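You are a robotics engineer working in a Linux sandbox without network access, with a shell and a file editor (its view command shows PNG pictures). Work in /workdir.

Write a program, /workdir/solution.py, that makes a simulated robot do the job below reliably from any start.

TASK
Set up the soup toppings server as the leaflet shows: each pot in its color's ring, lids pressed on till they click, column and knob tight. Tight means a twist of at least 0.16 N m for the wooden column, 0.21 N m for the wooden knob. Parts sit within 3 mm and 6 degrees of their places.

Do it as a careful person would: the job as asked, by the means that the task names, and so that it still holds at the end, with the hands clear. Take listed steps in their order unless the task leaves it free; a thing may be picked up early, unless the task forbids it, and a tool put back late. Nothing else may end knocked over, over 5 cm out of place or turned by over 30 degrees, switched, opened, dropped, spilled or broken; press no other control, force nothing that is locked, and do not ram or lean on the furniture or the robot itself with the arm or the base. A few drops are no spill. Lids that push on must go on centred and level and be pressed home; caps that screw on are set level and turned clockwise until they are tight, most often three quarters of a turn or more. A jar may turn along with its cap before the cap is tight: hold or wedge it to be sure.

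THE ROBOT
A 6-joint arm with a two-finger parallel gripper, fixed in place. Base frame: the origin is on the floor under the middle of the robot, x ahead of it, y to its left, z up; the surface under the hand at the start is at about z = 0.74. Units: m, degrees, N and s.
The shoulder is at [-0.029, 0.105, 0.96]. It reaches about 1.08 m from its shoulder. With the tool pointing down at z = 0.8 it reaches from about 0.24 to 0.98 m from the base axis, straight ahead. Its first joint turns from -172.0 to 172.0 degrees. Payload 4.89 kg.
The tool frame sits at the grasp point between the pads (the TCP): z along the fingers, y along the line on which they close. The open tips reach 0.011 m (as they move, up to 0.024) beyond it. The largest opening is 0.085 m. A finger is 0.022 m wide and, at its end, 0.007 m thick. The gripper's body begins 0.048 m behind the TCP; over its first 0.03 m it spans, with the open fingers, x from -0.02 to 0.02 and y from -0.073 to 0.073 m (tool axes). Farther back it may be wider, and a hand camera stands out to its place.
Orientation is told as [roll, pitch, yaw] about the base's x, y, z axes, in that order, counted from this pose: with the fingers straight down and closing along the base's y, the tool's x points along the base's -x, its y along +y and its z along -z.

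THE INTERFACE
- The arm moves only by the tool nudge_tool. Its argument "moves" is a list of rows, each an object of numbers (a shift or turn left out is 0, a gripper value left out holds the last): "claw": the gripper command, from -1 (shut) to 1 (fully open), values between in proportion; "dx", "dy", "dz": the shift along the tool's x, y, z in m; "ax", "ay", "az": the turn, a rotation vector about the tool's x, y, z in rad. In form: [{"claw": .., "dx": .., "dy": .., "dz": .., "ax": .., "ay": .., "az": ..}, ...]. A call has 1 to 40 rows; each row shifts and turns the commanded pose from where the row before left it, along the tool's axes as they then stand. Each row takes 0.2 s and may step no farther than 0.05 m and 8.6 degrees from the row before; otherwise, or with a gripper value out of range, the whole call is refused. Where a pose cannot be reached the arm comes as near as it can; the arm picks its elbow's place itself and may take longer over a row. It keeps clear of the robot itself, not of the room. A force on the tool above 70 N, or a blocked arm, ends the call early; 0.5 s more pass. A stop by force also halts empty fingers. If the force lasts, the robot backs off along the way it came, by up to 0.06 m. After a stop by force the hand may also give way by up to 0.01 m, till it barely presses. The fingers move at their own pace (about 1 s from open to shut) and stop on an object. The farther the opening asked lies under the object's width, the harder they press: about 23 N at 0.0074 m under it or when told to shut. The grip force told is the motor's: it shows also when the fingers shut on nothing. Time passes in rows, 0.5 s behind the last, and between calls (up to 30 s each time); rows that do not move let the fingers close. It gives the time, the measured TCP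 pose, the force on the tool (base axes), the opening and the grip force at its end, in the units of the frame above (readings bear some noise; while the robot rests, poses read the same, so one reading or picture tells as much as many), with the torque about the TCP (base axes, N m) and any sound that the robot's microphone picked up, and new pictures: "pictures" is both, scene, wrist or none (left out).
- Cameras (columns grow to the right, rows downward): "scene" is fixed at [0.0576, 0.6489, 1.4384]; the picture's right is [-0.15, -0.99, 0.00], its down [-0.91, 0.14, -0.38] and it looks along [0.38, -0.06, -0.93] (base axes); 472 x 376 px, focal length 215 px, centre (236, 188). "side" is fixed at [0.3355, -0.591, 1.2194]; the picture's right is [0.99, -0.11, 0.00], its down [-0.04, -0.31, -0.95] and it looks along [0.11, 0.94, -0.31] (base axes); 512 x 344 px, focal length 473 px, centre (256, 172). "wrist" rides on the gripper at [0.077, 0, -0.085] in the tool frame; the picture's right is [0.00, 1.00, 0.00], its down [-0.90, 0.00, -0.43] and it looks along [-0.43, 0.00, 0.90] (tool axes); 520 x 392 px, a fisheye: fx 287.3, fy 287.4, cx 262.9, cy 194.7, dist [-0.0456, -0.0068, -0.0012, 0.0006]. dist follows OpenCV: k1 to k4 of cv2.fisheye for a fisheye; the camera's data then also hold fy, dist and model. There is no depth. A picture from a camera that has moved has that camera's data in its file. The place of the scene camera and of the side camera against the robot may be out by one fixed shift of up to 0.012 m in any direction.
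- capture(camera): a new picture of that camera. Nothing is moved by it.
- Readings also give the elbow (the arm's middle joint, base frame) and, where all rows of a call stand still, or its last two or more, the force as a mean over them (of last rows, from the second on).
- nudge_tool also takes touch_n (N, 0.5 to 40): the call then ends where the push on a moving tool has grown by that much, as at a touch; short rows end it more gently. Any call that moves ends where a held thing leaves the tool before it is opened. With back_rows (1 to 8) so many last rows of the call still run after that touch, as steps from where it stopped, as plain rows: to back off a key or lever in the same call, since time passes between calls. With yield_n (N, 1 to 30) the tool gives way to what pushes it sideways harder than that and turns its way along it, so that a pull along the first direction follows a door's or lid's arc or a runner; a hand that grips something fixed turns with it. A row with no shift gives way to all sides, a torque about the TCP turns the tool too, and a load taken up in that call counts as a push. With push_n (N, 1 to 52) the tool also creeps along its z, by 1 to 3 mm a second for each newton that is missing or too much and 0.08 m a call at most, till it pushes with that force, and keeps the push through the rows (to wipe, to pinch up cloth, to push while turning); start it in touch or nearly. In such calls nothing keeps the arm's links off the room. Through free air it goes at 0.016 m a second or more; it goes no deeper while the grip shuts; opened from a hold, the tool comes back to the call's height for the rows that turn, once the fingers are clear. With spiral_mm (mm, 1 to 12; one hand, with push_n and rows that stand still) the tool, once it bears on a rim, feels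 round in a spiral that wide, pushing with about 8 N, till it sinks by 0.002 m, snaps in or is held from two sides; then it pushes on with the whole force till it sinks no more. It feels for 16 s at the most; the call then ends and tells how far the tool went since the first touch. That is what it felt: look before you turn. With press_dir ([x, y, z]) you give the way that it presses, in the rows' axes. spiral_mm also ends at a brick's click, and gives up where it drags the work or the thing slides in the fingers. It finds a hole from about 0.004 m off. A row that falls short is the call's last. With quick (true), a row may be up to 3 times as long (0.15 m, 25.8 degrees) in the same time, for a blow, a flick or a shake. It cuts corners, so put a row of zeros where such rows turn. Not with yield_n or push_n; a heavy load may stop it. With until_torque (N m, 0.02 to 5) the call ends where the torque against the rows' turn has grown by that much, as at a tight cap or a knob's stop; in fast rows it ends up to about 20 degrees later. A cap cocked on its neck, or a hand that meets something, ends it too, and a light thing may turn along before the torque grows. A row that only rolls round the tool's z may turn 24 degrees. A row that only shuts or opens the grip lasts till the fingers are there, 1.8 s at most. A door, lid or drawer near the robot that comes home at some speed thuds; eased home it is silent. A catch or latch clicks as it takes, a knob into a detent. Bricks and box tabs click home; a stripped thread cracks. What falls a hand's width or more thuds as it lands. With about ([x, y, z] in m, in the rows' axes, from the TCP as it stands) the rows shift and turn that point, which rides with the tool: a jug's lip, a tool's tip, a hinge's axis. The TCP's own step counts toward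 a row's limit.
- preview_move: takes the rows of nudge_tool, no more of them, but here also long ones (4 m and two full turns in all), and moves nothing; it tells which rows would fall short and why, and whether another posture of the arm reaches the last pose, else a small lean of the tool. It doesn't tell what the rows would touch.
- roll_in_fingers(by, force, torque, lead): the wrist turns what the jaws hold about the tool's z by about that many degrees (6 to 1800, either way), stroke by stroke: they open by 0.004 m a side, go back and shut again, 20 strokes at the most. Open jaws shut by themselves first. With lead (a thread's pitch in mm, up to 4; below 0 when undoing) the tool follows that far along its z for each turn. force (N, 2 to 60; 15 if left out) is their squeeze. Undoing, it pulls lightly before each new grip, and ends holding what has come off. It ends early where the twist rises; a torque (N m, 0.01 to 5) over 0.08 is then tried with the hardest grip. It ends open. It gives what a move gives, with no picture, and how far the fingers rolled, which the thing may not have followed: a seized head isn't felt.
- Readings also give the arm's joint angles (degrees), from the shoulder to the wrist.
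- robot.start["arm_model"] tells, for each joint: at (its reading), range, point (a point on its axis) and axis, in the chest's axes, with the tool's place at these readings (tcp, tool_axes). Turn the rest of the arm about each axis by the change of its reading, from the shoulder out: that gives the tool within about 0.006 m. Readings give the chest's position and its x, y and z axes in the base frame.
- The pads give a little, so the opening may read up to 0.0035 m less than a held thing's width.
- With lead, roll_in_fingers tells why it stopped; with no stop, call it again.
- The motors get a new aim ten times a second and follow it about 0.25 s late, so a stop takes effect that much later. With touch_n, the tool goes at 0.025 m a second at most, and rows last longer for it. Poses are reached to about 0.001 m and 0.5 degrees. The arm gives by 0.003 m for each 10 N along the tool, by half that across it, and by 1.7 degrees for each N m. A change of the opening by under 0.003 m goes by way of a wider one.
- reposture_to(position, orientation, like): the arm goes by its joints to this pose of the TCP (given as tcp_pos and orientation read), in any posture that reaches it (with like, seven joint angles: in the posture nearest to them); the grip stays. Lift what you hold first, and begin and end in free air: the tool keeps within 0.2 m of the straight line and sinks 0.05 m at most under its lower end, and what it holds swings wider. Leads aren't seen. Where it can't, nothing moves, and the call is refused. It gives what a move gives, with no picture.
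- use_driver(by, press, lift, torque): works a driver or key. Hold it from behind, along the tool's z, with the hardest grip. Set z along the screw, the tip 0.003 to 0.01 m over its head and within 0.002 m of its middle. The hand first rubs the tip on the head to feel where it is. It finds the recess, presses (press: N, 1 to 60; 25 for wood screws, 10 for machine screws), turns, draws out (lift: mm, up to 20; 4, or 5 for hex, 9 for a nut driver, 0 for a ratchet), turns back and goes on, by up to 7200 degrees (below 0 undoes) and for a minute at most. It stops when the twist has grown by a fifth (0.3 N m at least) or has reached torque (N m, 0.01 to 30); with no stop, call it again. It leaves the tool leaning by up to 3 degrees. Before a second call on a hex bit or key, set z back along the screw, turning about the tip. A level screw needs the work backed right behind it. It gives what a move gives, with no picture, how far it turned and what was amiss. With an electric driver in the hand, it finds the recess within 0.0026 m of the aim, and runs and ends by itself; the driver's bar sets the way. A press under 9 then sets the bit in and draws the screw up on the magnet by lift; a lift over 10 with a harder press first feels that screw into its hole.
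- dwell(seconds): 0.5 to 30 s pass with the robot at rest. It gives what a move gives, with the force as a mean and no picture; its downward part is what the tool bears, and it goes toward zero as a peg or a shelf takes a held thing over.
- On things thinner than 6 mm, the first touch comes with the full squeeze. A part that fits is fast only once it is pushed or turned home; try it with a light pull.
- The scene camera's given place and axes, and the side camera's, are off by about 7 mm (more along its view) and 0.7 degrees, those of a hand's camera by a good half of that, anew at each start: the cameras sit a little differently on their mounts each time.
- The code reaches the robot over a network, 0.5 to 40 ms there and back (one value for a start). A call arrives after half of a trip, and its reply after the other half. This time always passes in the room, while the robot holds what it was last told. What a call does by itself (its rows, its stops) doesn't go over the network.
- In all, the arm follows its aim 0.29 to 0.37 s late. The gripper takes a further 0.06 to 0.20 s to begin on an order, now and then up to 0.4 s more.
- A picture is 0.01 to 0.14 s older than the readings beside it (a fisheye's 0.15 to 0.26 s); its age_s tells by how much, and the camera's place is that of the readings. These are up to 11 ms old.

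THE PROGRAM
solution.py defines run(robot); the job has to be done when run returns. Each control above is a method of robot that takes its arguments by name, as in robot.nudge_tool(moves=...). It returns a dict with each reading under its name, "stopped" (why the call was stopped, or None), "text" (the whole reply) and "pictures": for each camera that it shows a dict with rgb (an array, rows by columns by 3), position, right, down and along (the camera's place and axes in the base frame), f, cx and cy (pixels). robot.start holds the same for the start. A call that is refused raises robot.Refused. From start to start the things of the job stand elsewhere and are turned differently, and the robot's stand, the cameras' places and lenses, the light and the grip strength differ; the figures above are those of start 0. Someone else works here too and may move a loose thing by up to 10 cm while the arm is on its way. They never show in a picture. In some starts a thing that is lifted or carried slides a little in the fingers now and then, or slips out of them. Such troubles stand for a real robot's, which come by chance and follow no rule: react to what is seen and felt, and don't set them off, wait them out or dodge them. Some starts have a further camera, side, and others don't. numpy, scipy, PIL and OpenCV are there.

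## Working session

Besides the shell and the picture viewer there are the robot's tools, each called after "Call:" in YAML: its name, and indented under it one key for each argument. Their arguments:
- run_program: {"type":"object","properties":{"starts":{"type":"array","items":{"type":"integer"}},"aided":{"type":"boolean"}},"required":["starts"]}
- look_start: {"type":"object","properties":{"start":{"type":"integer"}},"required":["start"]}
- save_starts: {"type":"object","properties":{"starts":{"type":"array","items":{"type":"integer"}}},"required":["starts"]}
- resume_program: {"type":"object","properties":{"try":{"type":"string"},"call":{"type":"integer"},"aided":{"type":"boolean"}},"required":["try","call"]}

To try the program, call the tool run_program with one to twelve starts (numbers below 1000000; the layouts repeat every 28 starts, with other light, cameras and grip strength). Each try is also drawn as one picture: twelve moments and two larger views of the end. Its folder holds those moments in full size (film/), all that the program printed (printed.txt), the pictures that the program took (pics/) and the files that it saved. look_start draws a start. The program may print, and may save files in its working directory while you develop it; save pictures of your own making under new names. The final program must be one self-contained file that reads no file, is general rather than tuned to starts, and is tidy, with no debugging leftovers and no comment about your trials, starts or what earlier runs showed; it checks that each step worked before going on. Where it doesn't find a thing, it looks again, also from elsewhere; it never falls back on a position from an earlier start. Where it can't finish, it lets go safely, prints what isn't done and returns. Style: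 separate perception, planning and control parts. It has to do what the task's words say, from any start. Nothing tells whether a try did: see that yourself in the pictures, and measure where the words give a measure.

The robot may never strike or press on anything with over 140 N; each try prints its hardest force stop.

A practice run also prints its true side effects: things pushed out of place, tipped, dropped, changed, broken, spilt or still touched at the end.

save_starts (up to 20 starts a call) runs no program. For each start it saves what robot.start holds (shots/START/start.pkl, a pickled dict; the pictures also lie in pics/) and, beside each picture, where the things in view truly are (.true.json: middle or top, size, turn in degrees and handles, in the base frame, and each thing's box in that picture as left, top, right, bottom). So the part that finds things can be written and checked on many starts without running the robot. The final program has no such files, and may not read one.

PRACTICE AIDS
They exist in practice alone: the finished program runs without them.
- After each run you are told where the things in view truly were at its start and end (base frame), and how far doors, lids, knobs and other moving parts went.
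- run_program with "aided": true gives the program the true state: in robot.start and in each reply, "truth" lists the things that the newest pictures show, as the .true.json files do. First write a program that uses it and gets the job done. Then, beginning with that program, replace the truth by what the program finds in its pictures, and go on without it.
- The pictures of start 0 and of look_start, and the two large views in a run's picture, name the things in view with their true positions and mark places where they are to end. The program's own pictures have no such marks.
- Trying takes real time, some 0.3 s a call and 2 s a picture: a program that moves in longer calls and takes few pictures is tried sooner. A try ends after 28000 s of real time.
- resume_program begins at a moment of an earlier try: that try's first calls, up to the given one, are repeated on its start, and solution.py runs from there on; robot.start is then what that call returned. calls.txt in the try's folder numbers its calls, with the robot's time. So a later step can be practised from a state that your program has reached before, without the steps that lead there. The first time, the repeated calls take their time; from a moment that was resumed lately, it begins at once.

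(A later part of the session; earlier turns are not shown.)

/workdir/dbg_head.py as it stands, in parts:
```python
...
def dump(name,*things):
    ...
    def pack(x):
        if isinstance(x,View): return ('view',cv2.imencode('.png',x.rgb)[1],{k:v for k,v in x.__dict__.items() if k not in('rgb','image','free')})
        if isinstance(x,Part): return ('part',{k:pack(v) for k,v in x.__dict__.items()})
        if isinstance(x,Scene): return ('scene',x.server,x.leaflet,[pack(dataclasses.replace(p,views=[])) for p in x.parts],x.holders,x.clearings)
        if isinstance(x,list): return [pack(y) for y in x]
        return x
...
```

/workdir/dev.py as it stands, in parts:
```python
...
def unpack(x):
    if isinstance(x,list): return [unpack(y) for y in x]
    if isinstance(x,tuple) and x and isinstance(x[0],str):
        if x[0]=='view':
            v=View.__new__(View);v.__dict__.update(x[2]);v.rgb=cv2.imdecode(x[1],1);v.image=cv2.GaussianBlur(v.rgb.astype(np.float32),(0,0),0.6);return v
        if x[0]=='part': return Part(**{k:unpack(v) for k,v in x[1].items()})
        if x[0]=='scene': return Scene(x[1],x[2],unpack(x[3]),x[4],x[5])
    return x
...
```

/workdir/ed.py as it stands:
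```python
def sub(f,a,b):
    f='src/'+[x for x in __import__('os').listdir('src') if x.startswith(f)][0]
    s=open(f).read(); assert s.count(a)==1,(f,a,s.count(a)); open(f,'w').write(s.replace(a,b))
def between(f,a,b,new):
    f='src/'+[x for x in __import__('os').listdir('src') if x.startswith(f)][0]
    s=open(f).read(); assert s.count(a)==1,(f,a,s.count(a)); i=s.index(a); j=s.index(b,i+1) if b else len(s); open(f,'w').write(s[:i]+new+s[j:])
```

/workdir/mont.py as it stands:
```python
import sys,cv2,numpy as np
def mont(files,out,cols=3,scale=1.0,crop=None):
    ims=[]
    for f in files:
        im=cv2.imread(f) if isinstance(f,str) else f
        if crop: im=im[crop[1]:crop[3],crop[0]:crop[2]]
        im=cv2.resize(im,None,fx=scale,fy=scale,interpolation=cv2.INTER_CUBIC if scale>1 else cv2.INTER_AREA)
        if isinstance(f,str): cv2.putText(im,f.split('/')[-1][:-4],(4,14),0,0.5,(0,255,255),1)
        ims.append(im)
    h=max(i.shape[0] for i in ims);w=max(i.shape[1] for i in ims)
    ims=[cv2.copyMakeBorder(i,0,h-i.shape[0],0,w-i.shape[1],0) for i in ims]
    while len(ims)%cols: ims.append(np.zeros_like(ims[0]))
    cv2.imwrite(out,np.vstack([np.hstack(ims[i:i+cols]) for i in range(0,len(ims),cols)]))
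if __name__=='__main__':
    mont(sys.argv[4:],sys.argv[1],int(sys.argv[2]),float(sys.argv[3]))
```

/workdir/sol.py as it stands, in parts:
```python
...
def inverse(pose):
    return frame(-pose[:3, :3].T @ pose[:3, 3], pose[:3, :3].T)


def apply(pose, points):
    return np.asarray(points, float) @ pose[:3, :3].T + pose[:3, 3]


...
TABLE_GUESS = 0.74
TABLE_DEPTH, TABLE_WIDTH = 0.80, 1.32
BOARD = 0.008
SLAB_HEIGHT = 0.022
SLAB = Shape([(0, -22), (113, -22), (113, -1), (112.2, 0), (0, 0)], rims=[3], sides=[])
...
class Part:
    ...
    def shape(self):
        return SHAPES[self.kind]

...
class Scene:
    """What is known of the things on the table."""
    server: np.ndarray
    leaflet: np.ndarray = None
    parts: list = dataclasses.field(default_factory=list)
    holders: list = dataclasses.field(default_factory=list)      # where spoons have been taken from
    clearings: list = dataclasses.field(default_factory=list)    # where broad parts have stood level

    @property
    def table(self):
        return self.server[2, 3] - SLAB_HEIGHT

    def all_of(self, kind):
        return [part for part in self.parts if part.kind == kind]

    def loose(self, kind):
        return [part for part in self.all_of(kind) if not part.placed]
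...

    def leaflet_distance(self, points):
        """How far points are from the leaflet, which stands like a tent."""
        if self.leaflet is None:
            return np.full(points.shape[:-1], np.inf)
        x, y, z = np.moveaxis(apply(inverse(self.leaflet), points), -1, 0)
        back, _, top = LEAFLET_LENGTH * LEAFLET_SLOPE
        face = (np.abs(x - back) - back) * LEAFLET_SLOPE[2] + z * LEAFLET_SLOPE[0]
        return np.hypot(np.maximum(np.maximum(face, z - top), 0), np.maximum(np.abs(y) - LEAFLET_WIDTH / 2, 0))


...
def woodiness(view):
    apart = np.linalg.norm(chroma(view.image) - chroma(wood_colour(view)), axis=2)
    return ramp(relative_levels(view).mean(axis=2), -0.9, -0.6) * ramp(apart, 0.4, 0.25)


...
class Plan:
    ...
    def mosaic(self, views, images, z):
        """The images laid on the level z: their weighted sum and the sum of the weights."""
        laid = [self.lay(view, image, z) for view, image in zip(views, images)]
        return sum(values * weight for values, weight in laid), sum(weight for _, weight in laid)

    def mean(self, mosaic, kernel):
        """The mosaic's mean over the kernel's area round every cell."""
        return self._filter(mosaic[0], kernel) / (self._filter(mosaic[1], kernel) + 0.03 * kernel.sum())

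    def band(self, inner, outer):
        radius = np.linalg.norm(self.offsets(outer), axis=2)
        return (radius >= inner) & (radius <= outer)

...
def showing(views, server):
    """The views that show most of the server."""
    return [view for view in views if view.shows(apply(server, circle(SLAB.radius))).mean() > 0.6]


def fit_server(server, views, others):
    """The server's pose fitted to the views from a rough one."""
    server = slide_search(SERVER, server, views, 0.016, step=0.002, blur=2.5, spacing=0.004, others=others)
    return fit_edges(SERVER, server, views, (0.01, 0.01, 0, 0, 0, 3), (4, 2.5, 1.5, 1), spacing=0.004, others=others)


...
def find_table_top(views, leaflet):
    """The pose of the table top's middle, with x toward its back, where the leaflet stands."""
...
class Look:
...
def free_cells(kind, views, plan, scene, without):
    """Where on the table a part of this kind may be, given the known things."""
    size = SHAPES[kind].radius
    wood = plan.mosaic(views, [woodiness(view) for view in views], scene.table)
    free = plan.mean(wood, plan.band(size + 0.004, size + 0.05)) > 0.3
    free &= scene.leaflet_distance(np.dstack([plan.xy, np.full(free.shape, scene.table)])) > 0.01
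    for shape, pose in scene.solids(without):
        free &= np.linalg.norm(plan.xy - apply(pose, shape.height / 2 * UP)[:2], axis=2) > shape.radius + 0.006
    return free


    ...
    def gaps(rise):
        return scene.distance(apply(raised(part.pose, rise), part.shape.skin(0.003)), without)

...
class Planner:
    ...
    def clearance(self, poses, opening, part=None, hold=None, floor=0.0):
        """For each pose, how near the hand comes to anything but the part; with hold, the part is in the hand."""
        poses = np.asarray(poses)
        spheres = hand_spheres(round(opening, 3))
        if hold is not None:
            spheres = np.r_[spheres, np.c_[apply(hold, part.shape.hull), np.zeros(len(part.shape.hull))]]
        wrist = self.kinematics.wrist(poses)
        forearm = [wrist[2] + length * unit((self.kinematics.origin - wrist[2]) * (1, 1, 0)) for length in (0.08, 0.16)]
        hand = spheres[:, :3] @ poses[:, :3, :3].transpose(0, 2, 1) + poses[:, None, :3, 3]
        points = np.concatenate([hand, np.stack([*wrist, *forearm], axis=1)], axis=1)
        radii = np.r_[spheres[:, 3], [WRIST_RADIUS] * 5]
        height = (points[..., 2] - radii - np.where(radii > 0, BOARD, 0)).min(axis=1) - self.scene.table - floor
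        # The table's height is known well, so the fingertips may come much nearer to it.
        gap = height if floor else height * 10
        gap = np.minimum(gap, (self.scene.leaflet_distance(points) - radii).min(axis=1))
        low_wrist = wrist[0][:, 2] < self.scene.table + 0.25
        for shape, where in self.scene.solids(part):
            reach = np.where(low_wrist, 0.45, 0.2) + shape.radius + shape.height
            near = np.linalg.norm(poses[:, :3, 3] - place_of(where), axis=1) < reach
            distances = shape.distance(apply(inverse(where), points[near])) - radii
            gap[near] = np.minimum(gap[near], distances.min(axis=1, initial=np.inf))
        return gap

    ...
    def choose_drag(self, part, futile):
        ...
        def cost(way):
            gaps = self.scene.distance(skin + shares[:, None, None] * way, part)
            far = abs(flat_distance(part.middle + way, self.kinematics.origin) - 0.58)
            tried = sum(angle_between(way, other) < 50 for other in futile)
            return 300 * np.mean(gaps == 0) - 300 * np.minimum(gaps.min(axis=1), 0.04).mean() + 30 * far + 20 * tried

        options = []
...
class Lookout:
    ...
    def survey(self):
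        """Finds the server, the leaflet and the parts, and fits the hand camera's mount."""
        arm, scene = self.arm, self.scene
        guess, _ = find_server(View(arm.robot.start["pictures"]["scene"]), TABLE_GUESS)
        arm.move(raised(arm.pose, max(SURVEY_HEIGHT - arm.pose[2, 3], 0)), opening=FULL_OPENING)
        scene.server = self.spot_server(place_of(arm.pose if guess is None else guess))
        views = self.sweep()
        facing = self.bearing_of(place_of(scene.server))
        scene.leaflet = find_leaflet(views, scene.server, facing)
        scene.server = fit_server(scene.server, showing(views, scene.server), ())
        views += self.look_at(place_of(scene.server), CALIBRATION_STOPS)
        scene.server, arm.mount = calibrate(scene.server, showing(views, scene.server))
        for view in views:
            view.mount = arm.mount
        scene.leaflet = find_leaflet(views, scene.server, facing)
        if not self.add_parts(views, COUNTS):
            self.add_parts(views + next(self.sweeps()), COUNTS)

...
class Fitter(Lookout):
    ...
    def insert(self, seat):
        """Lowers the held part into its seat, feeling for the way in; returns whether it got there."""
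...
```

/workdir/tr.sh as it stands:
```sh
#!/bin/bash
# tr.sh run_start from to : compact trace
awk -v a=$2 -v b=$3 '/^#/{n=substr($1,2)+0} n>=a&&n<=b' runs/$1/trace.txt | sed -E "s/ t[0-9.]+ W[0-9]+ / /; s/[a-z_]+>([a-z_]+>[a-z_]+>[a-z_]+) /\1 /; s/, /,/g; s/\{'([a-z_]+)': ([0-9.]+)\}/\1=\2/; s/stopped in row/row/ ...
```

View /workdir/v/v1.png

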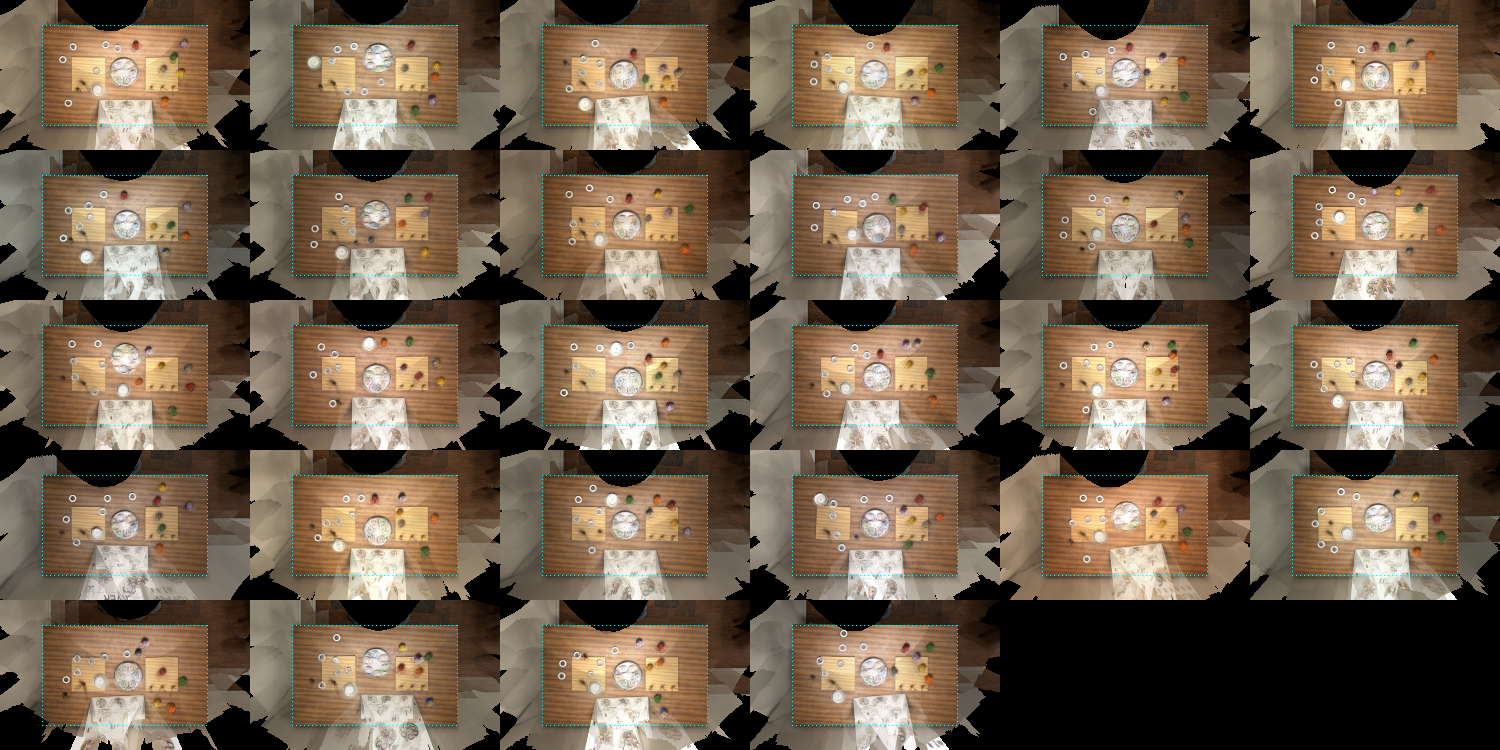

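```bash
cd /workdir; cat > /tmp/p1.py <<'EOF'
import sys; sys.path.insert(0,'/workdir')
from ed import *
sub('c_','TABLE_DEPTH, TABLE_WIDTH = 0.80, 1.32\n','TABLE_DEPTH, TABLE_WIDTH = 0.80, 1.32\nWALL_GAP = 0.05    # walls may stand this near the table\'s back and sides\n')
sub('c_','''    clearings: list = dataclasses.field(default_factory=list)    # where broad parts have stood level
''','''    clearings: list = dataclasses.field(default_factory=list)    # where broad parts have stood level
    table_top: np.ndarray = None
''')
sub('c_','''    def leaflet_distance(self, points):''','''    def edge_distance(self, points, front=False):
        """How far points are inside the table's back and side edges and, if asked, its front edge."""
        if self.table_top is None:
            return np.full(points.shape[:-1], np.inf)
        x, y, _ = np.moveaxis(apply(inverse(self.table_top), points), -1, 0)
        return np.minimum(TABLE_DEPTH / 2 - (np.abs(x) if front else x), TABLE_WIDTH / 2 - np.abs(y))

    def leaflet_distance(self, points):''')
sub('h_','''        gap = np.minimum(gap, (self.scene.leaflet_distance(points) - radii).min(axis=1))
''','''        room = np.minimum(self.scene.leaflet_distance(points), self.scene.edge_distance(points) + WALL_GAP)
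        gap = np.minimum(gap, (room - radii).min(axis=1))
''')
sub('h_','''            return 300 * np.mean(gaps == 0) - 300 * np.minimum(gaps.min(axis=1), 0.04).mean() + 30 * far + 20 * tried
''','''            brink = self.scene.edge_distance(part.middle + way, front=True) < 0.08
            return (300 * np.mean(gaps == 0) - 300 * np.minimum(gaps.min(axis=1), 0.04).mean()
                    + 30 * far + 20 * tried + 100 * brink)
''')
sub('k_','''        scene.server = fit_server(scene.server, showing(views, scene.server), ())
''','''        scene.table_top = find_table_top(views, scene.leaflet)
        scene.server = fit_server(scene.server, showing(views, scene.server), ())
''')
sub('k_','"""Finds the server, the leaflet and the parts, and fits the hand camera\'s mount."""','"""Finds the server, the leaflet, the table\'s edges and the parts, and fits the hand camera\'s mount."""')
sub('e_','''    wood = plan.mosaic(views, [woodiness(view) for view in views], scene.table)
    free = plan.mean(wood, plan.band(size + 0.004, size + 0.05)) > 0.3
    free &= scene.leaflet_distance(np.dstack([plan.xy, np.full(free.shape, scene.table)])) > 0.01
''','''    wood = plan.mosaic(views, [woodiness(view) for view in views], scene.table)
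    free = plan.mean(wood, plan.band(size + 0.004, size + 0.05)) > 0.3
    cells = np.dstack([plan.xy, np.full(free.shape, scene.table)])
    free &= (scene.leaflet_distance(cells) > 0.01) & (scene.edge_distance(cells, front=True) > -0.01)
''')
EOF
python3 /tmp/p1.py; sed -i 's/x.holders,x.clearings)/x.holders,x.clearings,x.table_top)/' dbg_head.py; sed -i 's/unpack(x\[3\]),x\[4\],x\[5\])/unpack(x[3]),*x[4:])/' dev.py; ./build.sh; cat variant2.py; cat variant.py; ./tr.sh 022_start10 50 125 230 | grep -v "look_from>travel>move\|look_from>view"
```

```text
RNG=np.random.default_rng(int(time.time()*1000)%100000)
_touches=fingertip_touches()
def _steps(self):
    def go():
        global fingertip_touches
        todo=[self.scene.loose('spoon')[0],self.scene.loose('spoon')[1],self.scene.loose('knob')[0],self.scene.loose('lid')[0],self.scene.loose('pot')[0],self.scene.loose('dish')[0]]
        for part in todo:
            try:
                seat=self.scene.server@(SOCKET_PLACES[0] if part.kind=='spoon' else RING_PLACES[0])
                self.pick_up(part,seat)
                out=heading(self.bearing_of(place_of(self.scene.server))+180+RNG.uniform(-50,50))
                spot=place_of(self.scene.server)+out*(0.118+part.shape.radius*(0.6 if part.kind in('lid','dish') else 1)+0.04*(part.kind=='spoon'))
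                pose=self.arm.pose@self.hold
                pose=frame((*spot[:2],self.scene.table+0.03),pose[:3,:3])
                if part.kind in('pot','knob'): pose=frame((*spot[:2],self.scene.table+0.04))@turn('z',bearing(out))@turn('x',40)@turn('z',-bearing(out))@frame(axes=pose[:3,:3])
                self.travel(pose@inverse(self.hold))
                self.find_dropped(part,seat)
                for k in range(4 if part.kind=='spoon' else 2):
                    lean=int(RNG.integers(9)); 
                    fingertip_touches=lambda:_touches[18*lean:18*lean+18]
                    before=part.middle; ax=part.pose[:3,2]; t0=tilt_of(part.pose)
                    futile=[heading(RNG.uniform(0,360)) for _ in range(2*k)]
                    if not self.drag(part,futile): print('no drag',part.kind,lean); continue
                    tool=self.arm.pose; way=unit(futile[-1])
                    self.search(part,part.middle); d=(part.middle-before)*1000
                    print(f'drag {part.kind} t{t0:.0f}>{tilt_of(part.pose):.0f} lean{lean} axis/way {abs(wrap(bearing(ax)-bearing(way),180)):.0f} axis/y {abs(wrap(bearing(ax)-bearing(tool[:3,1]),180)):.0f} moved {d@way:.0f} {d@np.cross(UP,way):.0f}')
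            except Trouble as t:
                print('Gave up',t); self.stand_clear()
    return [_all_steps(self)[0],('go',go)]
_all_steps=Assembly.steps
Assembly.steps=_steps
def _sweeps(self): yield self.sweep(35,0.96)
Lookout.sweeps=_sweeps
def _guesses(self,part,near):
    views=self.look_at(np.r_[near[:2],self.scene.server[2,3]],SEARCH_STOPS[1:5])
    yield from whereabouts(part,views,Plan(near,0.2),self.scene)[:2]
    yield from perches(part,views,near,self.scene)[:3]
Lookout.guesses=_guesses

import os, resource
RNG=np.random.default_rng(int(time.time()*1000)%100000)
DROPS=[]
_bring=Fitter.bring_in
def _bring_in(self,seat):
    """Lets the part go on the way to the server, as a slip would."""
    if DROPS and DROPS[-1] is self.held:
        DROPS.pop(); a=self.arm; h=HANDLING[self.held.kind]
        goal=raised(self.scene.server@seat,h.entry+HOVER)@inverse(self.hold)
        corners=self.planner.route(a.pose,goal,a.opening,self.held,self.hold)
        way=np.concatenate([a.kinematics.line(p,q,0.04,8.0)[1:] for p,q in zip([a.pose]+corners,corners)])
        near=[i for i,p in enumerate(way) if flat_distance(place_of(p@self.hold),place_of(self.scene.server))<NEAR and flat_distance(place_of(p),place_of(goal))>0.005]
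        k=int(RNG.choice(near or [len(way)-1]))
        rows=[]
        for i,ch in enumerate(np.linalg.inv(np.r_[[a.pose],way[:-1]])@way):
            rows.append(dict(zip(("dx","dy","dz","ax","ay","az"),map(float,np.r_[place_of(ch),Rotation.from_matrix(ch[:3,:3]).as_rotvec()]))))
        rows[max(k-1,0)]['claw']=a.claw(h.width+0.012)
        a.carrying=False
        a.run_rows(rows[:k+3])
        print('Dropped',self.held.name,f'{k}/{len(rows)}',f'r={flat_distance(place_of(way[k]@self.hold),place_of(self.scene.server)):.2f}')
        raise Dropped('test')
    return _bring(self,seat)
Fitter.bring_in=_bring_in
_install=Fitter.install
def _safe(self,part,seat):
    if RNG.random()<RATE[part.kind] and not part.placed and not DROPS: DROPS.append(part)
    try: _install(self,part,seat)
    except Trouble as t:
        print('Gave up:',t); DROPS.clear(); self.stand_clear(); part.placed=True
        if 'seen' in str(t): part.pose=shift(0,0,0)
        raise GaveUp()
class GaveUp(Exception): pass
Fitter.install=_safe
def _steps(self):
    def ring_of(pot): return RING_PLACES[list(HUES).index(pot.colour)]
    done=[]
    def safely(f):
        try: f(); return True
        except GaveUp: return False
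    def pots():
        for _ in range(6):
            pot=self.easiest('pot',ring_of)
            if safely(lambda:self.install(pot,ring_of(pot))): done.append(pot)
    def lids():
        for pot in done[:LIDS]:
            seat=inverse(self.scene.server)@raised(pot.pose,LID_SEAT)
            safely(lambda:self.install(self.easiest('lid',lambda _:seat),seat))
    def stack():
        all(safely(lambda:self.stack(k)) for k in ('column','dish','knob'))
    def spoons():
        for socket in SOCKET_PLACES: safely(lambda:self.install(self.easiest("spoon", lambda _: socket), socket))
    return [_all_steps(self)[0],('pots',pots),('lids',lids),('stack',stack),('spoons',spoons)]
_all_steps=Assembly.steps
Assembly.steps=_steps
def _sweeps(self): yield self.sweep(35,0.96)
Lookout.sweeps=_sweeps
#50 find_dropped>withdraw [0.3989,0.2496,0.9214] [0.2,-0.1,-45.9] F[-0.2,0.5,-0.1] T[0.01,0.02,-0.03] w0.0155 
#51 look_from>travel [0.3548,0.3171,0.9758] [-0.2,-8.0,-18.5] F[-0.6,-0.5,0.1] T[0.02,0.0,-0.03] w0.0852 
#53 look_from>travel [0.4279,0.3233,1.0195] [0.3,14.9,41.2] F[-0.4,-0.2,-0.4] T[0.0,-0.04,0.0] w0.0852 
#55 look_from>travel [0.3528,0.2571,0.9729] [-0.1,-11.9,41.5] F[0.4,-0.2,-0.6] T[0.0,0.02,0.0] w0.0852 
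#57 look_from>travel [0.4111,0.2504,0.9783] [0.2,-7.9,101.1] F[0.0,0.4,-0.3] T[0.0,-0.01,-0.03] w0.0852 
 >> LYING [(array([0.212,0.249],dtype=float32),np.float64(0.33)),(array([0.27 ,0.181],dtype=float32),np.float64(0.22)),(array([0.303,0.11 ],dtype=float32),np.float64(0.21)),(array([0.318,0.486],dtype=float32),np.float64(0.2))]
 >> WHERE spoon []
 >> PERCH [0.351 0.324 0.813] 180 [0.336 0.337 0.81 ] 161 0.27 True
 >> PERCH [0.345 0.33 0.82 ] 6 [0.335 0.336 0.813] 173 0.28 True
 >> PERCH [0.345 0.336 0.767] 90 [0.345 0.336 0.763] 97 0.23 True
 >> PERCH [0.423 0.411 0.795] 60 [0.428 0.417 0.787] 123 0.14 True
 >> PERCH [0.351 0.321 0.799] 174 [0.335 0.339 0.792] 172 0.24 False
 >> PERCH [0.336 0.345 0.767] 90 [0.339 0.341 0.763] 96 0.23 True
 >> PERCH [0.411 0.435 0.773] 84 [0.407 0.445 0.764] 83 0.24 False
 >> PERCH [0.414 0.411 0.799] 54 [0.421 0.413 0.798] 48 0.14 True
 >> PERCH [0.438 0.417 0.773] 84 [0.44 0.417 0.772] 81 0.17 True
 >> PERCH [0.357 0.321 0.82 ] 6 [0.353 0.322 0.819] 18 0.17 True
 >> PERCH [0.45 0.423 0.773] 84 [0.441 0.419 0.77 ] 75 0.2 False
 >> PERCH [0.357 0.327 0.767] 90 [0.357 0.326 0.764] 92 0.26 True
 >> PERCHES spoon ['[0.335 0.336 0.813] t173 m0.28','[0.357 0.326 0.764] t92 m0.26']
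#59 look_from>travel [0.3409,0.3333,0.9111] [-0.3,-14.7,164.3] F[0.0,-0.2,0.5] T[0.02,-0.01,-0.03] w0.0852 
#61 look_from>travel [0.3328,0.3428,0.9106] [-0.1,-14.8,-55.9] F[-0.7,-0.2,0.8] T[-0.01,-0.06,-0.03] w0.0852 
#63 look_from>travel [0.334,0.329,0.9119] [-0.1,-14.8,84.4] F[-0.4,0.4,0.5] T[-0.02,-0.01,0.0] w0.0852 
 >> EXAMINE spoon [0.3394 0.3299 0.8702] NONE
#65 look_from>travel [0.3633,0.3275,0.8621] [-0.3,-14.8,177.2] F[0.1,0.5,0.5] T[0.04,0.01,0.01] w0.0852 
#67 look_from>travel [0.3521,0.3296,0.8606] [-0.1,-14.9,-42.6] F[0.3,0.4,-0.2] T[0.0,0.0,-0.01] w0.0852 
#69 look_from>travel [0.3583,0.3209,0.8617] [-0.1,-15.1,97.3] F[-0.3,-0.3,0.3] T[-0.03,0.01,0.01] w0.0852 
 >> EXAMINE spoon [0.3149 0.3651 0.7661] NONE
 >> Gave up the spoon is not to be seen
#71 stand_clear>travel [0.33,0.3186,1.0606] [-0.1,0.1,49.6] F[0.7,-0.3,0.1] T[0.0,-0.03,0.04] w0.0852 
 >> GRIP spoon seat cost 0.5 pitch 0 open 0.032 turn 0
#72 look_from>travel [0.3326,0.8296,0.9124] [0.0,-4.8,27.4] F[0.1,-0.5,-0.4] T[-0.01,0.0,0.01] w0.0852 
#74 look_from>travel [0.326,0.8372,0.9129] [-0.2,-4.9,102.0] F[0.3,-0.1,1.3] T[0.02,0.02,-0.02] w0.0852 
 >> EXAMINE spoon [0.3254 0.8276 0.7487] [-0.1 -0.5 -0.5] t0 m0.51
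 >> INBOWL 0.69
 >> GRIP spoon seat cost 0.9 pitch 0 open 0.032 turn 0
#76 grasp>travel [0.3253,0.8273,0.9004] [-0.1,0.0,-45.8] F[0.3,0.1,-0.1] T[-0.02,-0.05,0.0] w0.0316 
#77 take>grasp touch_n=3 [0.324,0.8278,0.8357] [-0.1,0.0,-46.3] F[-0.8,-0.1,0.4] T[0.01,0.0,-0.01] w0.0316 
#78 grasp>settle touch_n=4 [0.3252,0.8267,0.8303] [-0.1,0.0,-45.7] F[-0.6,0.0,0.6] T[-0.02,0.0,-0.02] w0.0316 
#79 take>grasp>set_opening [0.3252,0.8267,0.8303] [0.4,-0.3,-45.7] F[0.12,-0.17,0.07] T[-0.01,0.0,0.02] w0.0088 
#80 pick_up>take [0.3257,0.8259,0.8648] [0.0,0.1,-45.7] F[0.2,-0.6,-1.0] T[0.01,-0.03,-0.02] w0.0088 
#81 go>travel [0.3523,0.2611,0.9041] [0.2,0.1,-45.8] F[0.1,0.6,0.0] T[0.0,0.03,-0.02] w0.0088 
#82 go>travel [0.3536,0.2615,0.8529] [0.1,0.1,-45.8] F[0.0,0.5,-0.7] T[-0.04,0.0,0.03] w0.0088 
#83 go>find_dropped>set_opening [0.3535,0.2615,0.853] [0.1,0.1,-45.8] F[0.17,-0.09,-0.36] T[0.03,0.0,0.03] w0.0157 
#84 find_dropped>withdraw [0.3521,0.2614,0.9241] [0.1,0.1,-45.8] F[-0.7,0.0,0.2] T[-0.02,0.03,-0.02] w0.0157 
#85 look_from>travel [0.3027,0.324,0.9764] [0.2,-8.1,-13.0] F[-0.4,0.3,-0.4] T[0.0,0.01,0.01] w0.0849 
#87 look_from>travel [0.3749,0.3411,1.0198] [-0.3,15.2,46.9] F[-0.3,-0.1,0.5] T[0.0,0.01,-0.01] w0.0849 
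#89 look_from>travel [0.3075,0.2625,0.9725] [0.2,-11.9,47.3] F[-0.6,-0.2,-0.6] T[0.01,0.03,-0.01] w0.0849 
#91 look_from>travel [0.3658,0.2638,0.9785] [-0.2,-8.2,107.0] F[-0.3,0.3,0.3] T[0.0,-0.02,0.01] w0.0849 
 >> LYING [(array([0.161,0.251],dtype=float32),np.float64(0.16)),(array([0.525,0.483],dtype=float32),np.float64(0.16)),(array([0.161,0.291],dtype=float32),np.float64(0.15))]
 >> WHERE spoon []
 >> PERCH [0.342 0.321 0.799] 174 [0.34 0.327 0.784] 7 0.22 False
 >> PERCH [0.45 0.426 0.773] 84 [0.46 0.433 0.778] 100 0.19 True
 >> PERCH [0.405 0.468 0.777] 90 [0.43 0.47 0.767] 91 0.28 False
 >> PERCH [0.411 0.411 0.799] 54 [0.41 0.416 0.798] 54 0.15 True
 >> PERCH [0.417 0.459 0.776] 96 [0.428 0.469 0.772] 94 0.28 True
 >> PERCH [0.408 0.441 0.773] 84 [0.405 0.446 0.765] 84 0.19 False
 >> PERCH [0.438 0.42 0.773] 84 [0.433 0.418 0.775] 68 0.17 False
 >> PERCH [0.417 0.426 0.795] 126 [0.418 0.432 0.796] 124 0.17 True
 >> PERCH [0.417 0.435 0.777] 90 [0.411 0.439 0.77 ] 88 0.13 True
 >> PERCH [0.426 0.42 0.777] 84 [0.443 0.419 0.764] 93 0.21 False
 >> PERCH [0.336 0.339 0.773] 84 [0.35 0.331 0.763] 97 0.26 False
 >> PERCH [0.411 0.441 0.774] 96 [0.417 0.464 0.775] 91 0.18 True
 >> PERCHES spoon ['[0.428 0.469 0.772] t94 m0.28']
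#93 look_from>travel [0.4343,0.4682,0.869] [0.1,-15.1,169.8] F[-0.3,-0.4,-0.6] T[-0.02,-0.01,0.03] w0.0849 
#95 look_from>travel [0.4242,0.4731,0.87] [-0.1,-15.2,-50.0] F[0.7,0.0,0.2] T[0.0,0.0,0.02] w0.0849 
#97 look_from>travel [0.4265,0.4634,0.8693] [0.1,-15.1,90.0] F[0.4,-0.1,-0.3] T[0.02,-0.01,-0.01] w0.0849 
 >> EXAMINE spoon [0.3914 0.5131 0.7758] NONE
 >> Gave up the spoon is not to be seen
#99 stand_clear>travel [0.3337,0.3185,1.0617] [0.1,-0.1,49.6] F[-1.1,0.7,0.9] T[-0.02,0.01,0.02] w0.0849 
 >> GRIP knob seat cost 0.5 pitch 0 open 0.042 turn 0
#100 look_from>travel [0.8596,0.2006,0.9057] [-0.1,0.0,150.0] F[-0.3,0.5,-0.1] T[0.01,-0.01,-0.03] w0.06 
#102 look_from>travel [0.8937,0.2596,0.866] [0.1,0.0,150.0] F[0.1,0.5,0.3] T[-0.02,-0.02,0.0] w0.06 
 >> EXAMINE knob [0.8949 0.2609 0.7483] [-0.3 -0.5 -0.2] t0 m0.70
 >> GRIP knob seat cost 0.1 pitch 0 open 0.042 turn -20
#104 grasp>travel [0.8953,0.2599,0.8665] [0.1,0.0,170.2] F[0.0,0.3,0.4] T[-0.01,0.03,-0.01] w0.0423 
#105 take>grasp touch_n=3 [0.8952,0.2604,0.802] [0.1,0.0,169.6] F[-0.3,0.7,0.6] T[-0.01,0.01,0.0] w0.0423 
#106 grasp>settle touch_n=4 [0.8941,0.2601,0.7969] [0.1,0.0,170.1] F[-0.8,-0.5,0.4] T[-0.01,-0.05,-0.03] w0.0423 
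#107 take>grasp>set_opening [0.8942,0.2602,0.7962] [0.1,0.0,170.1] F[-0.28,-0.06,-0.13] T[-0.02,0.02,0.0] w0.028 
#108 pick_up>take [0.8941,0.2601,0.831] [0.1,0.0,170.1] F[0.4,0.1,-0.6] T[-0.03,-0.01,0.0] w0.028 
#109 go>travel [0.3745,0.2917,0.8725] [-4.6,39.8,168.1] F[0.1,-0.2,-0.4] T[-0.03,0.01,-0.02] w0.028 
#110 go>travel [0.3815,0.2895,0.8452] [-2.0,41.0,170.2] F[2.4,-4.1,62.0] T[-2.02,1.43,0.11] w0.028 
#111 go>find_dropped>set_opening [0.382,0.2901,0.8451] [-2.0,40.9,170.2] F[-0.25,-0.02,-0.16] T[0.03,-0.03,0.02] w0.0351 
#112 find_dropped>withdraw [0.3306,0.2909,0.8683] [-4.2,39.7,168.3] F[-0.4,0.3,-0.3] T[0.01,-0.02,0.01] w0.0351 
#113 look_from>travel [0.4172,0.307,0.9791] [-0.2,-8.1,-24.6] F[-1.3,0.3,-0.1] T[0.0,0.04,0.0] w0.0847 
#115 look_from>travel [0.4916,0.3037,1.0206] [0.1,14.7,35.1] F[0.3,0.2,0.0] T[0.0,0.01,0.04] w0.0847 
#117 look_from>travel [0.4104,0.246,0.9729] [0.1,-11.8,35.1] F[0.6,-0.2,0.3] T[0.01,0.03,-0.02] w0.0847 
#119 look_from>travel [0.4657,0.2336,0.9774] [0.0,-7.9,95.2] F[-0.9,0.0,0.2] T[-0.01,0.0,0.02] w0.0847 
 >> LYING [(array([0.273,0.229],dtype=float32),np.float64(0.34)),(array([0.644,0.167],dtype=float32),np.float64(0.2))]
 >> WHERE knob []
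 >> PERCH [0.283 0.232 0.769] 160 [0.282 0.232 0.759] 149 0.28 True
 >> PERCH [0.283 0.232 0.769] 160 [0.279 0.236 0.76 ] 162 0.29 True
 >> PERCH [0.283 0.232 0.769] 20 [0.282 0.232 0.759] 149 0.28 True
 >> PERCH [0.283 0.232 0.769] 160 [0.276 0.232 0.766] 168 0.3 True
 >> PERCH [0.283 0.232 0.769] 20 [0.279 0.236 0.76 ] 162 0.29 True
 >> PERCH [0.283 0.205 0.757] 80 [0.287 0.207 0.763] 97 0.18 True
 >> PERCH [0.346 0.109 0.769] 160 [0.345 0.109 0.768] 158 0.22 True
 >> PERCH [0.283 0.217 0.757] 80 [0.283 0.218 0.759] 72 0.2 True
 >> PERCH [0.283 0.217 0.769] 160 [0.282 0.223 0.761] 22 0.18 True
 >> PERCH [0.349 0.445 0.794] 160 [0.342 0.454 0.79 ] 145 0.24 True
 >> PERCH [0.64 0.19 0.757] 80 [0.649 0.182 0.756] 67 0.2 True
 >> PERCH [0.286 0.226 0.757] 80 [0.283 0.228 0.75 ] 85 0.2 True
 >> PERCHES knob []
 >> Gave up the knob is not to be seen
#121 stand_clear>travel [0.3344,0.3197,1.0589] [0.0,-0.2,49.6] F[0.2,0.3,-0.4] T[0.03,-0.01,0.02] w0.0847 
 >> GRIP lid seat None
 >> GRIP lid seat None
 >> GRIP lid stand cost 0.0 pitch 0 open 0.073 turn -0
#122 look_from>travel [0.4717,0.6009,0.8685] [0.0,0.1,59.7] F[-0.7,-0.1,-0.6] T[-0.02,0.0,0.02] w0.0727 
#124 look_from>travel [0.5329,0.5698,0.8353] [0.0,0.1,60.2] F[-0.3,0.3,-0.5] T[-0.02,-0.01,0.0] w0.0727 
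 >> EXAMINE lid [0.532 0.5685 0.7412] [ 0.3 0.2 -1. ] t0 m0.74
 >> GRIP lid stand cost 0.0 pitch 0 open 0.073 turn -0
```

```bash
cd /workdir; cat pc.py; python3 pc.py 022_start10 52 54 56 58 86 88 90 92 114 116 118 120
```

```text
"""pc.py run_start call call ... : montage of the pictures taken at these calls"""
import sys,cv2,glob,os,re
from mont import mont
def pics(run):
    fs=sorted(glob.glob(f'runs/{run}/pics/*wrist.png'),key=lambda f:int(os.path.basename(f).split('_')[0]))
    calls=[int(l[1:].split()[0]) for l in open(f'runs/{run}/trace.txt') if l.startswith('#') and ' PIC' in l]
    return dict(zip(calls[::-1],fs[::-1]))
if __name__=='__main__':
    m=pics(sys.argv[1]); ims=[]
    for c in map(int,sys.argv[2:]):
        k=min(m,key=lambda x:abs(x-c)); im=cv2.imread(m[k]); cv2.putText(im,str(k),(5,20),0,0.6,(0,255,255),2); ims.append(im)
    mont(ims,'v/v1.png',3)
```

View /workdir/v/v1.png

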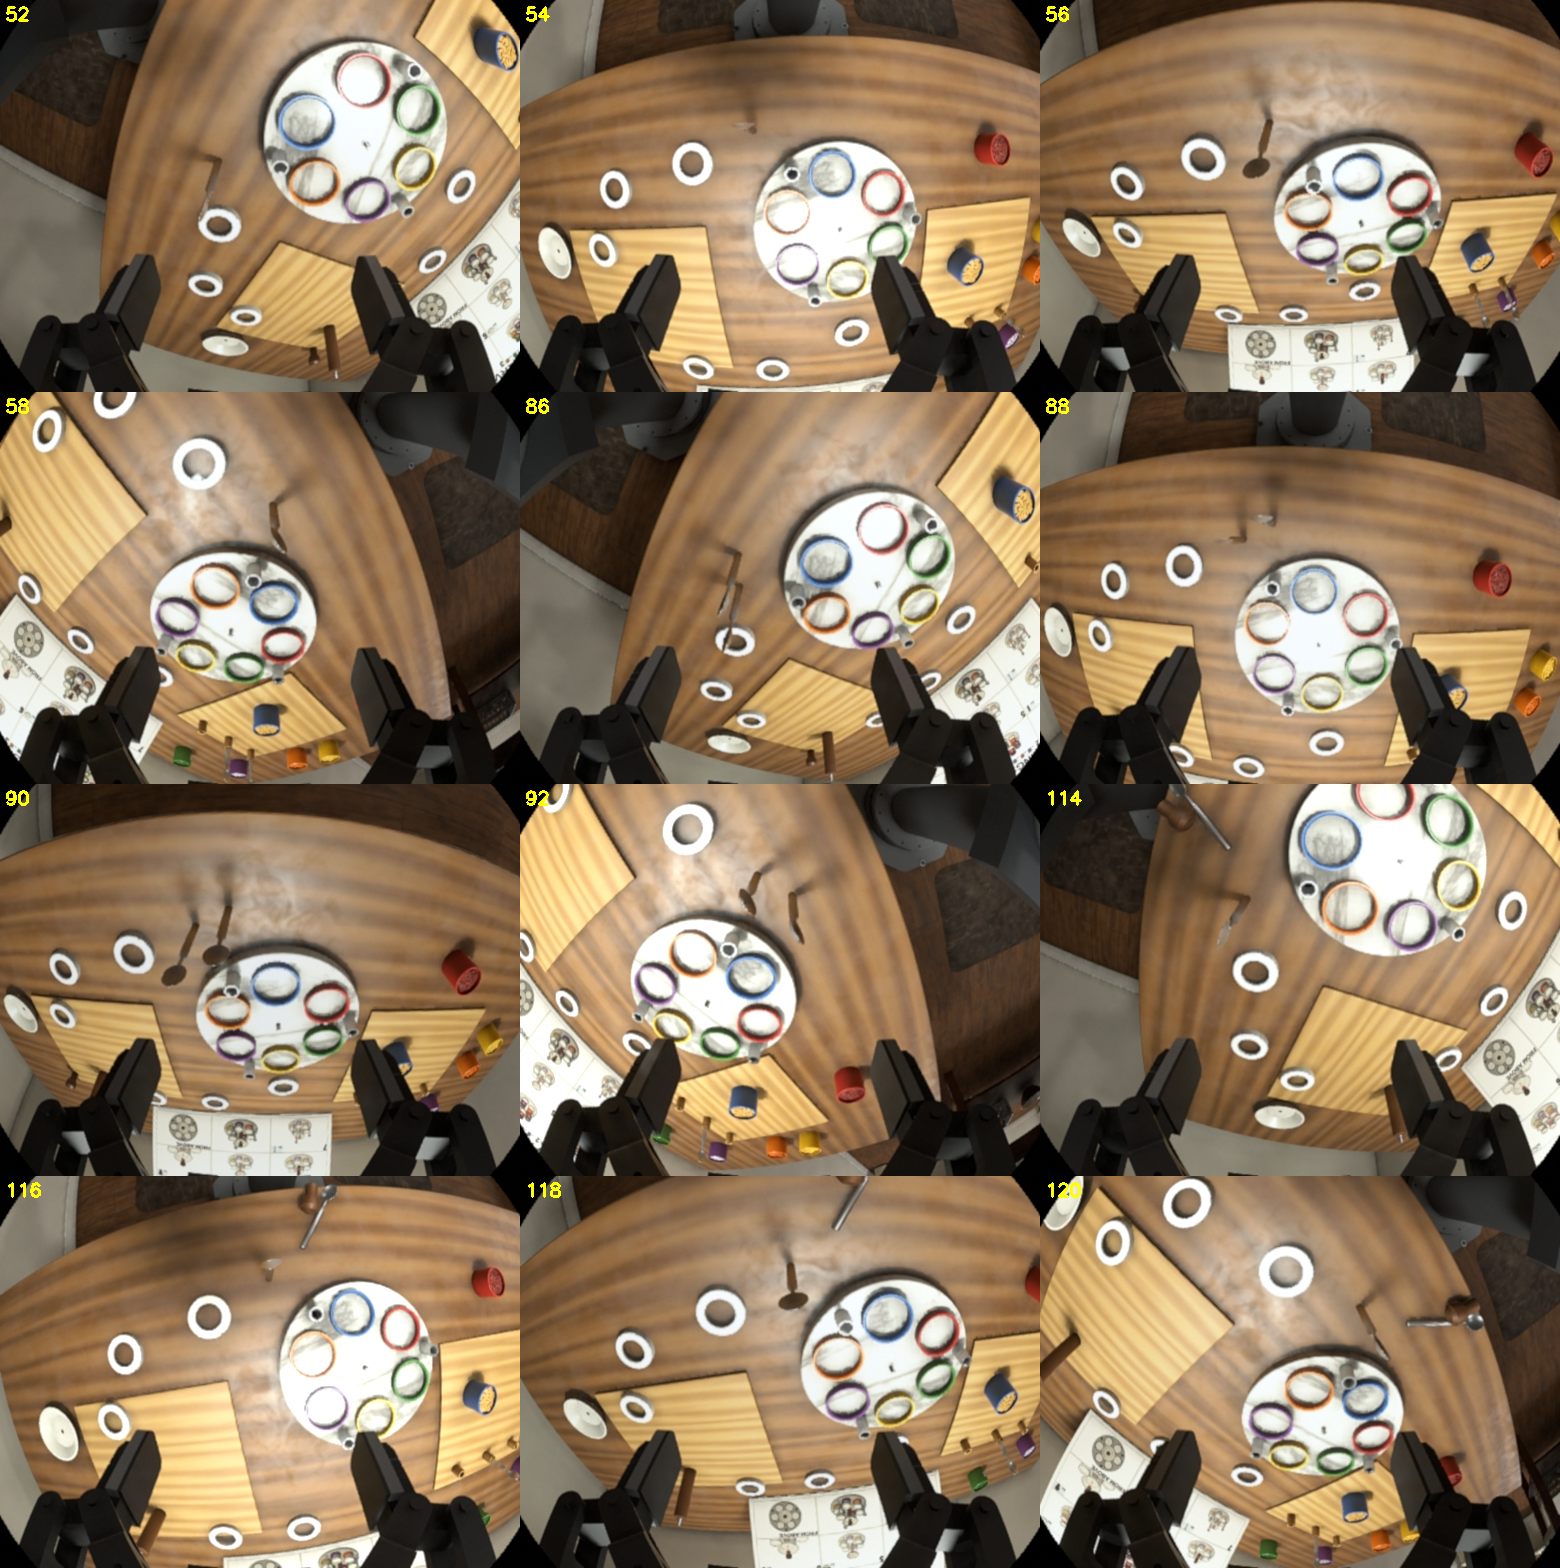

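```bash
cd /workdir; ./tr.sh 022_start7 145 205 230 | grep -v "look_from>travel\|look_from>view\|PERCH "; python3 pc.py 022_start7 156 158 160 176 178 180
```

```text
#145 go>drag touch_n=3 [0.2873,0.608,0.8027] [-0.1,0.1,59.7] F[0.0,-0.1,0.8] T[-0.02,0.01,0.01] w0.0 
#146 go>drag>slide touch_n=2 [0.2861,0.6084,0.7924] [-0.1,0.1,59.7] F[-0.6,0.3,0.6] T[-0.02,0.0,-0.06] w0.0 row 8: touch 
#147 go>drag>slide {'push_n': 3,'press_dir': [np.float64(-0.0017453283658983086),np.float64(0.001745325707611866),np.float64(0.9999969538288951)],'touch_n': 10} [0.2288,0.5875,0.7766] [-0.1,0.1,59.7] F[0.7,-1.0,-0.5] T[-0.02,-0.01
#148 go>drag>slide [0.2289,0.5874,0.78] [-0.1,0.1,59.7] F[0.3,0.5,0.0] T[0.04,0.02,-0.02] w0.0 
#149 drag>withdraw [0.2289,0.5868,0.8514] [-0.1,0.1,59.7] F[0.4,0.4,0.3] T[0.01,0.01,-0.03] w0.0 
 >> LYING [(array([0.283,0.607],dtype=float32),np.float64(0.56)),(array([0.146,0.702],dtype=float32),np.float64(0.49)),(array([0.176,0.402],dtype=float32),np.float64(0.37))]
 >> WHERE knob ['[0.286 0.608 0.756] t96 m0.54']
 >> EXAMINE knob [0.2736 0.6275 0.7579] [ 0.1 -0. -0.3] t96 m0.63
 >> drag knob t95>96 lean0 axis/way 77 axis/y 26 moved 0 0
#164 drag>travel [0.2753,0.5884,0.8633] [-0.1,-19.8,60.0] F[0.8,0.1,0.0] T[-0.01,0.0,0.0] w0.0 
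#165 go>drag touch_n=3 [0.2873,0.61,0.8059] [0.1,-20.2,60.0] F[-0.4,-0.3,0.7] T[0.02,0.02,0.02] w0.0 
#166 go>drag>slide touch_n=2 [0.2876,0.6103,0.7946] [0.1,-20.2,60.0] F[0.0,0.1,0.4] T[0.02,0.0,-0.01] w0.0 row 7: touch 
#167 go>drag>slide {'push_n': 3,'press_dir': [np.float64(0.34529819899853464),np.float64(-0.001637978493819886),np.float64(0.9384915933533036)],'touch_n': 10} [0.2316,0.5893,0.7779] [0.0,-20.2,60.0] F[-0.2,-0.3,-0.2] T[-0.03,0.02,
#168 go>drag>slide [0.2317,0.5891,0.782] [0.1,-20.2,60.0] F[-0.3,0.6,-1.7] T[0.02,-0.03,0.01] w0.0 
#169 drag>withdraw [0.2185,0.5696,0.8476] [0.1,-20.2,60.0] F[0.4,0.4,0.0] T[-0.03,-0.04,-0.06] w0.0 
 >> LYING [(array([0.284,0.607],dtype=float32),np.float64(0.56)),(array([0.146,0.702],dtype=float32),np.float64(0.49)),(array([0.176,0.402],dtype=float32),np.float64(0.35))]
 >> WHERE knob ['[0.286 0.608 0.756] t97 m0.55']
 >> EXAMINE knob [0.2734 0.6273 0.7583] [ 0. 0.2 -0.5] t96 m0.62
 >> drag knob t96>96 lean2 axis/way 77 axis/y 27 moved 0 -0
 >> GRIP lid seat None
 >> GRIP lid seat None
 >> GRIP lid stand cost 0.0 pitch 0 open 0.073 turn 0
 >> EXAMINE lid [0.5561 0.0782 0.7397] [-0.7 0.2 0. ] t0 m0.77
 >> GRIP lid stand cost 0.0 pitch 0 open 0.073 turn 0
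#189 grasp>travel [0.5551,0.0777,0.8297] [-0.1,0.1,20.2] F[-0.1,0.2,0.1] T[0.02,0.0,-0.03] w0.0733 
#190 take>grasp touch_n=3 [0.5551,0.0774,0.7655] [-0.1,0.1,20.2] F[0.1,-0.7,-0.8] T[0.03,0.04,0.02] w0.0733 
#191 grasp>settle touch_n=4 [0.5551,0.0784,0.7607] [0.4,-0.2,19.7] F[0.5,0.2,-0.5] T[-0.01,0.02,0.02] w0.0733 
#192 take>grasp>set_opening [0.5551,0.0784,0.7608] [0.4,-0.2,19.7] F[-0.09,0.04,-0.01] T[0.01,0.03,-0.01] w0.0585 
#193 move_to_clearing>take [0.5557,0.0785,0.7959] [0.4,-0.2,19.7] F[-1.0,-0.2,-0.1] T[0.02,0.01,-0.03] w0.0585 
 >> HOLDS 0.55 0.55 [0.3 0.3 0. ] [0.1 0.3 0.1] 0.8
 >> HOLD lid [0.2 0. 0. ] 0.0
#196 aim_at>settle touch_n=5 [0.5553,0.0785,0.7642] [-0.3,-0.3,20.2] F[-0.4,-0.7,-0.8] T[0.0,0.01,0.02] w0.0585 
#197 aim_at>settle>slide touch_n=5 [0.5561,0.0786,0.7662] [-0.3,-0.3,20.2] F[-0.5,-0.3,-0.5] T[0.02,-0.01,-0.02] w0.0585 
#198 aim_at>settle>slide touch_n=5 [0.5559,0.0786,0.7649] [-0.3,-0.3,20.2] F[0.8,0.4,-0.4] T[0.01,0.0,0.02] w0.0585 
#199 set_down>sink>slide touch_n=3.0 [0.5565,0.0785,0.7609] [-0.3,-0.3,20.2] F[0.2,0.0,0.9] T[0.08,0.0,-0.02] w0.0585 row 4: touch 
#200 set_down>let_go>set_opening [0.5565,0.0785,0.761] [-0.3,-0.3,20.2] F[-0.15,-0.01,0.45] T[0.0,-0.01,0.0] w0.0662 
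#201 let_go>withdraw [0.5558,0.0775,0.8306] [-0.3,-0.3,20.2] F[-1.1,-0.1,0.6] T[-0.03,0.01,-0.02] w0.0662 
 >> GRIP lid seat None
 >> GRIP lid seat None
 >> GRIP lid stand cost 0.0 pitch 0 open 0.073 turn 0
 >> EXAMINE lid [0.5561 0.0782 0.7397] [0.6 0.3 0. ] t0 m0.79
 >> GRIP lid stand cost 0.0 pitch 0 open 0.073 turn 0
```

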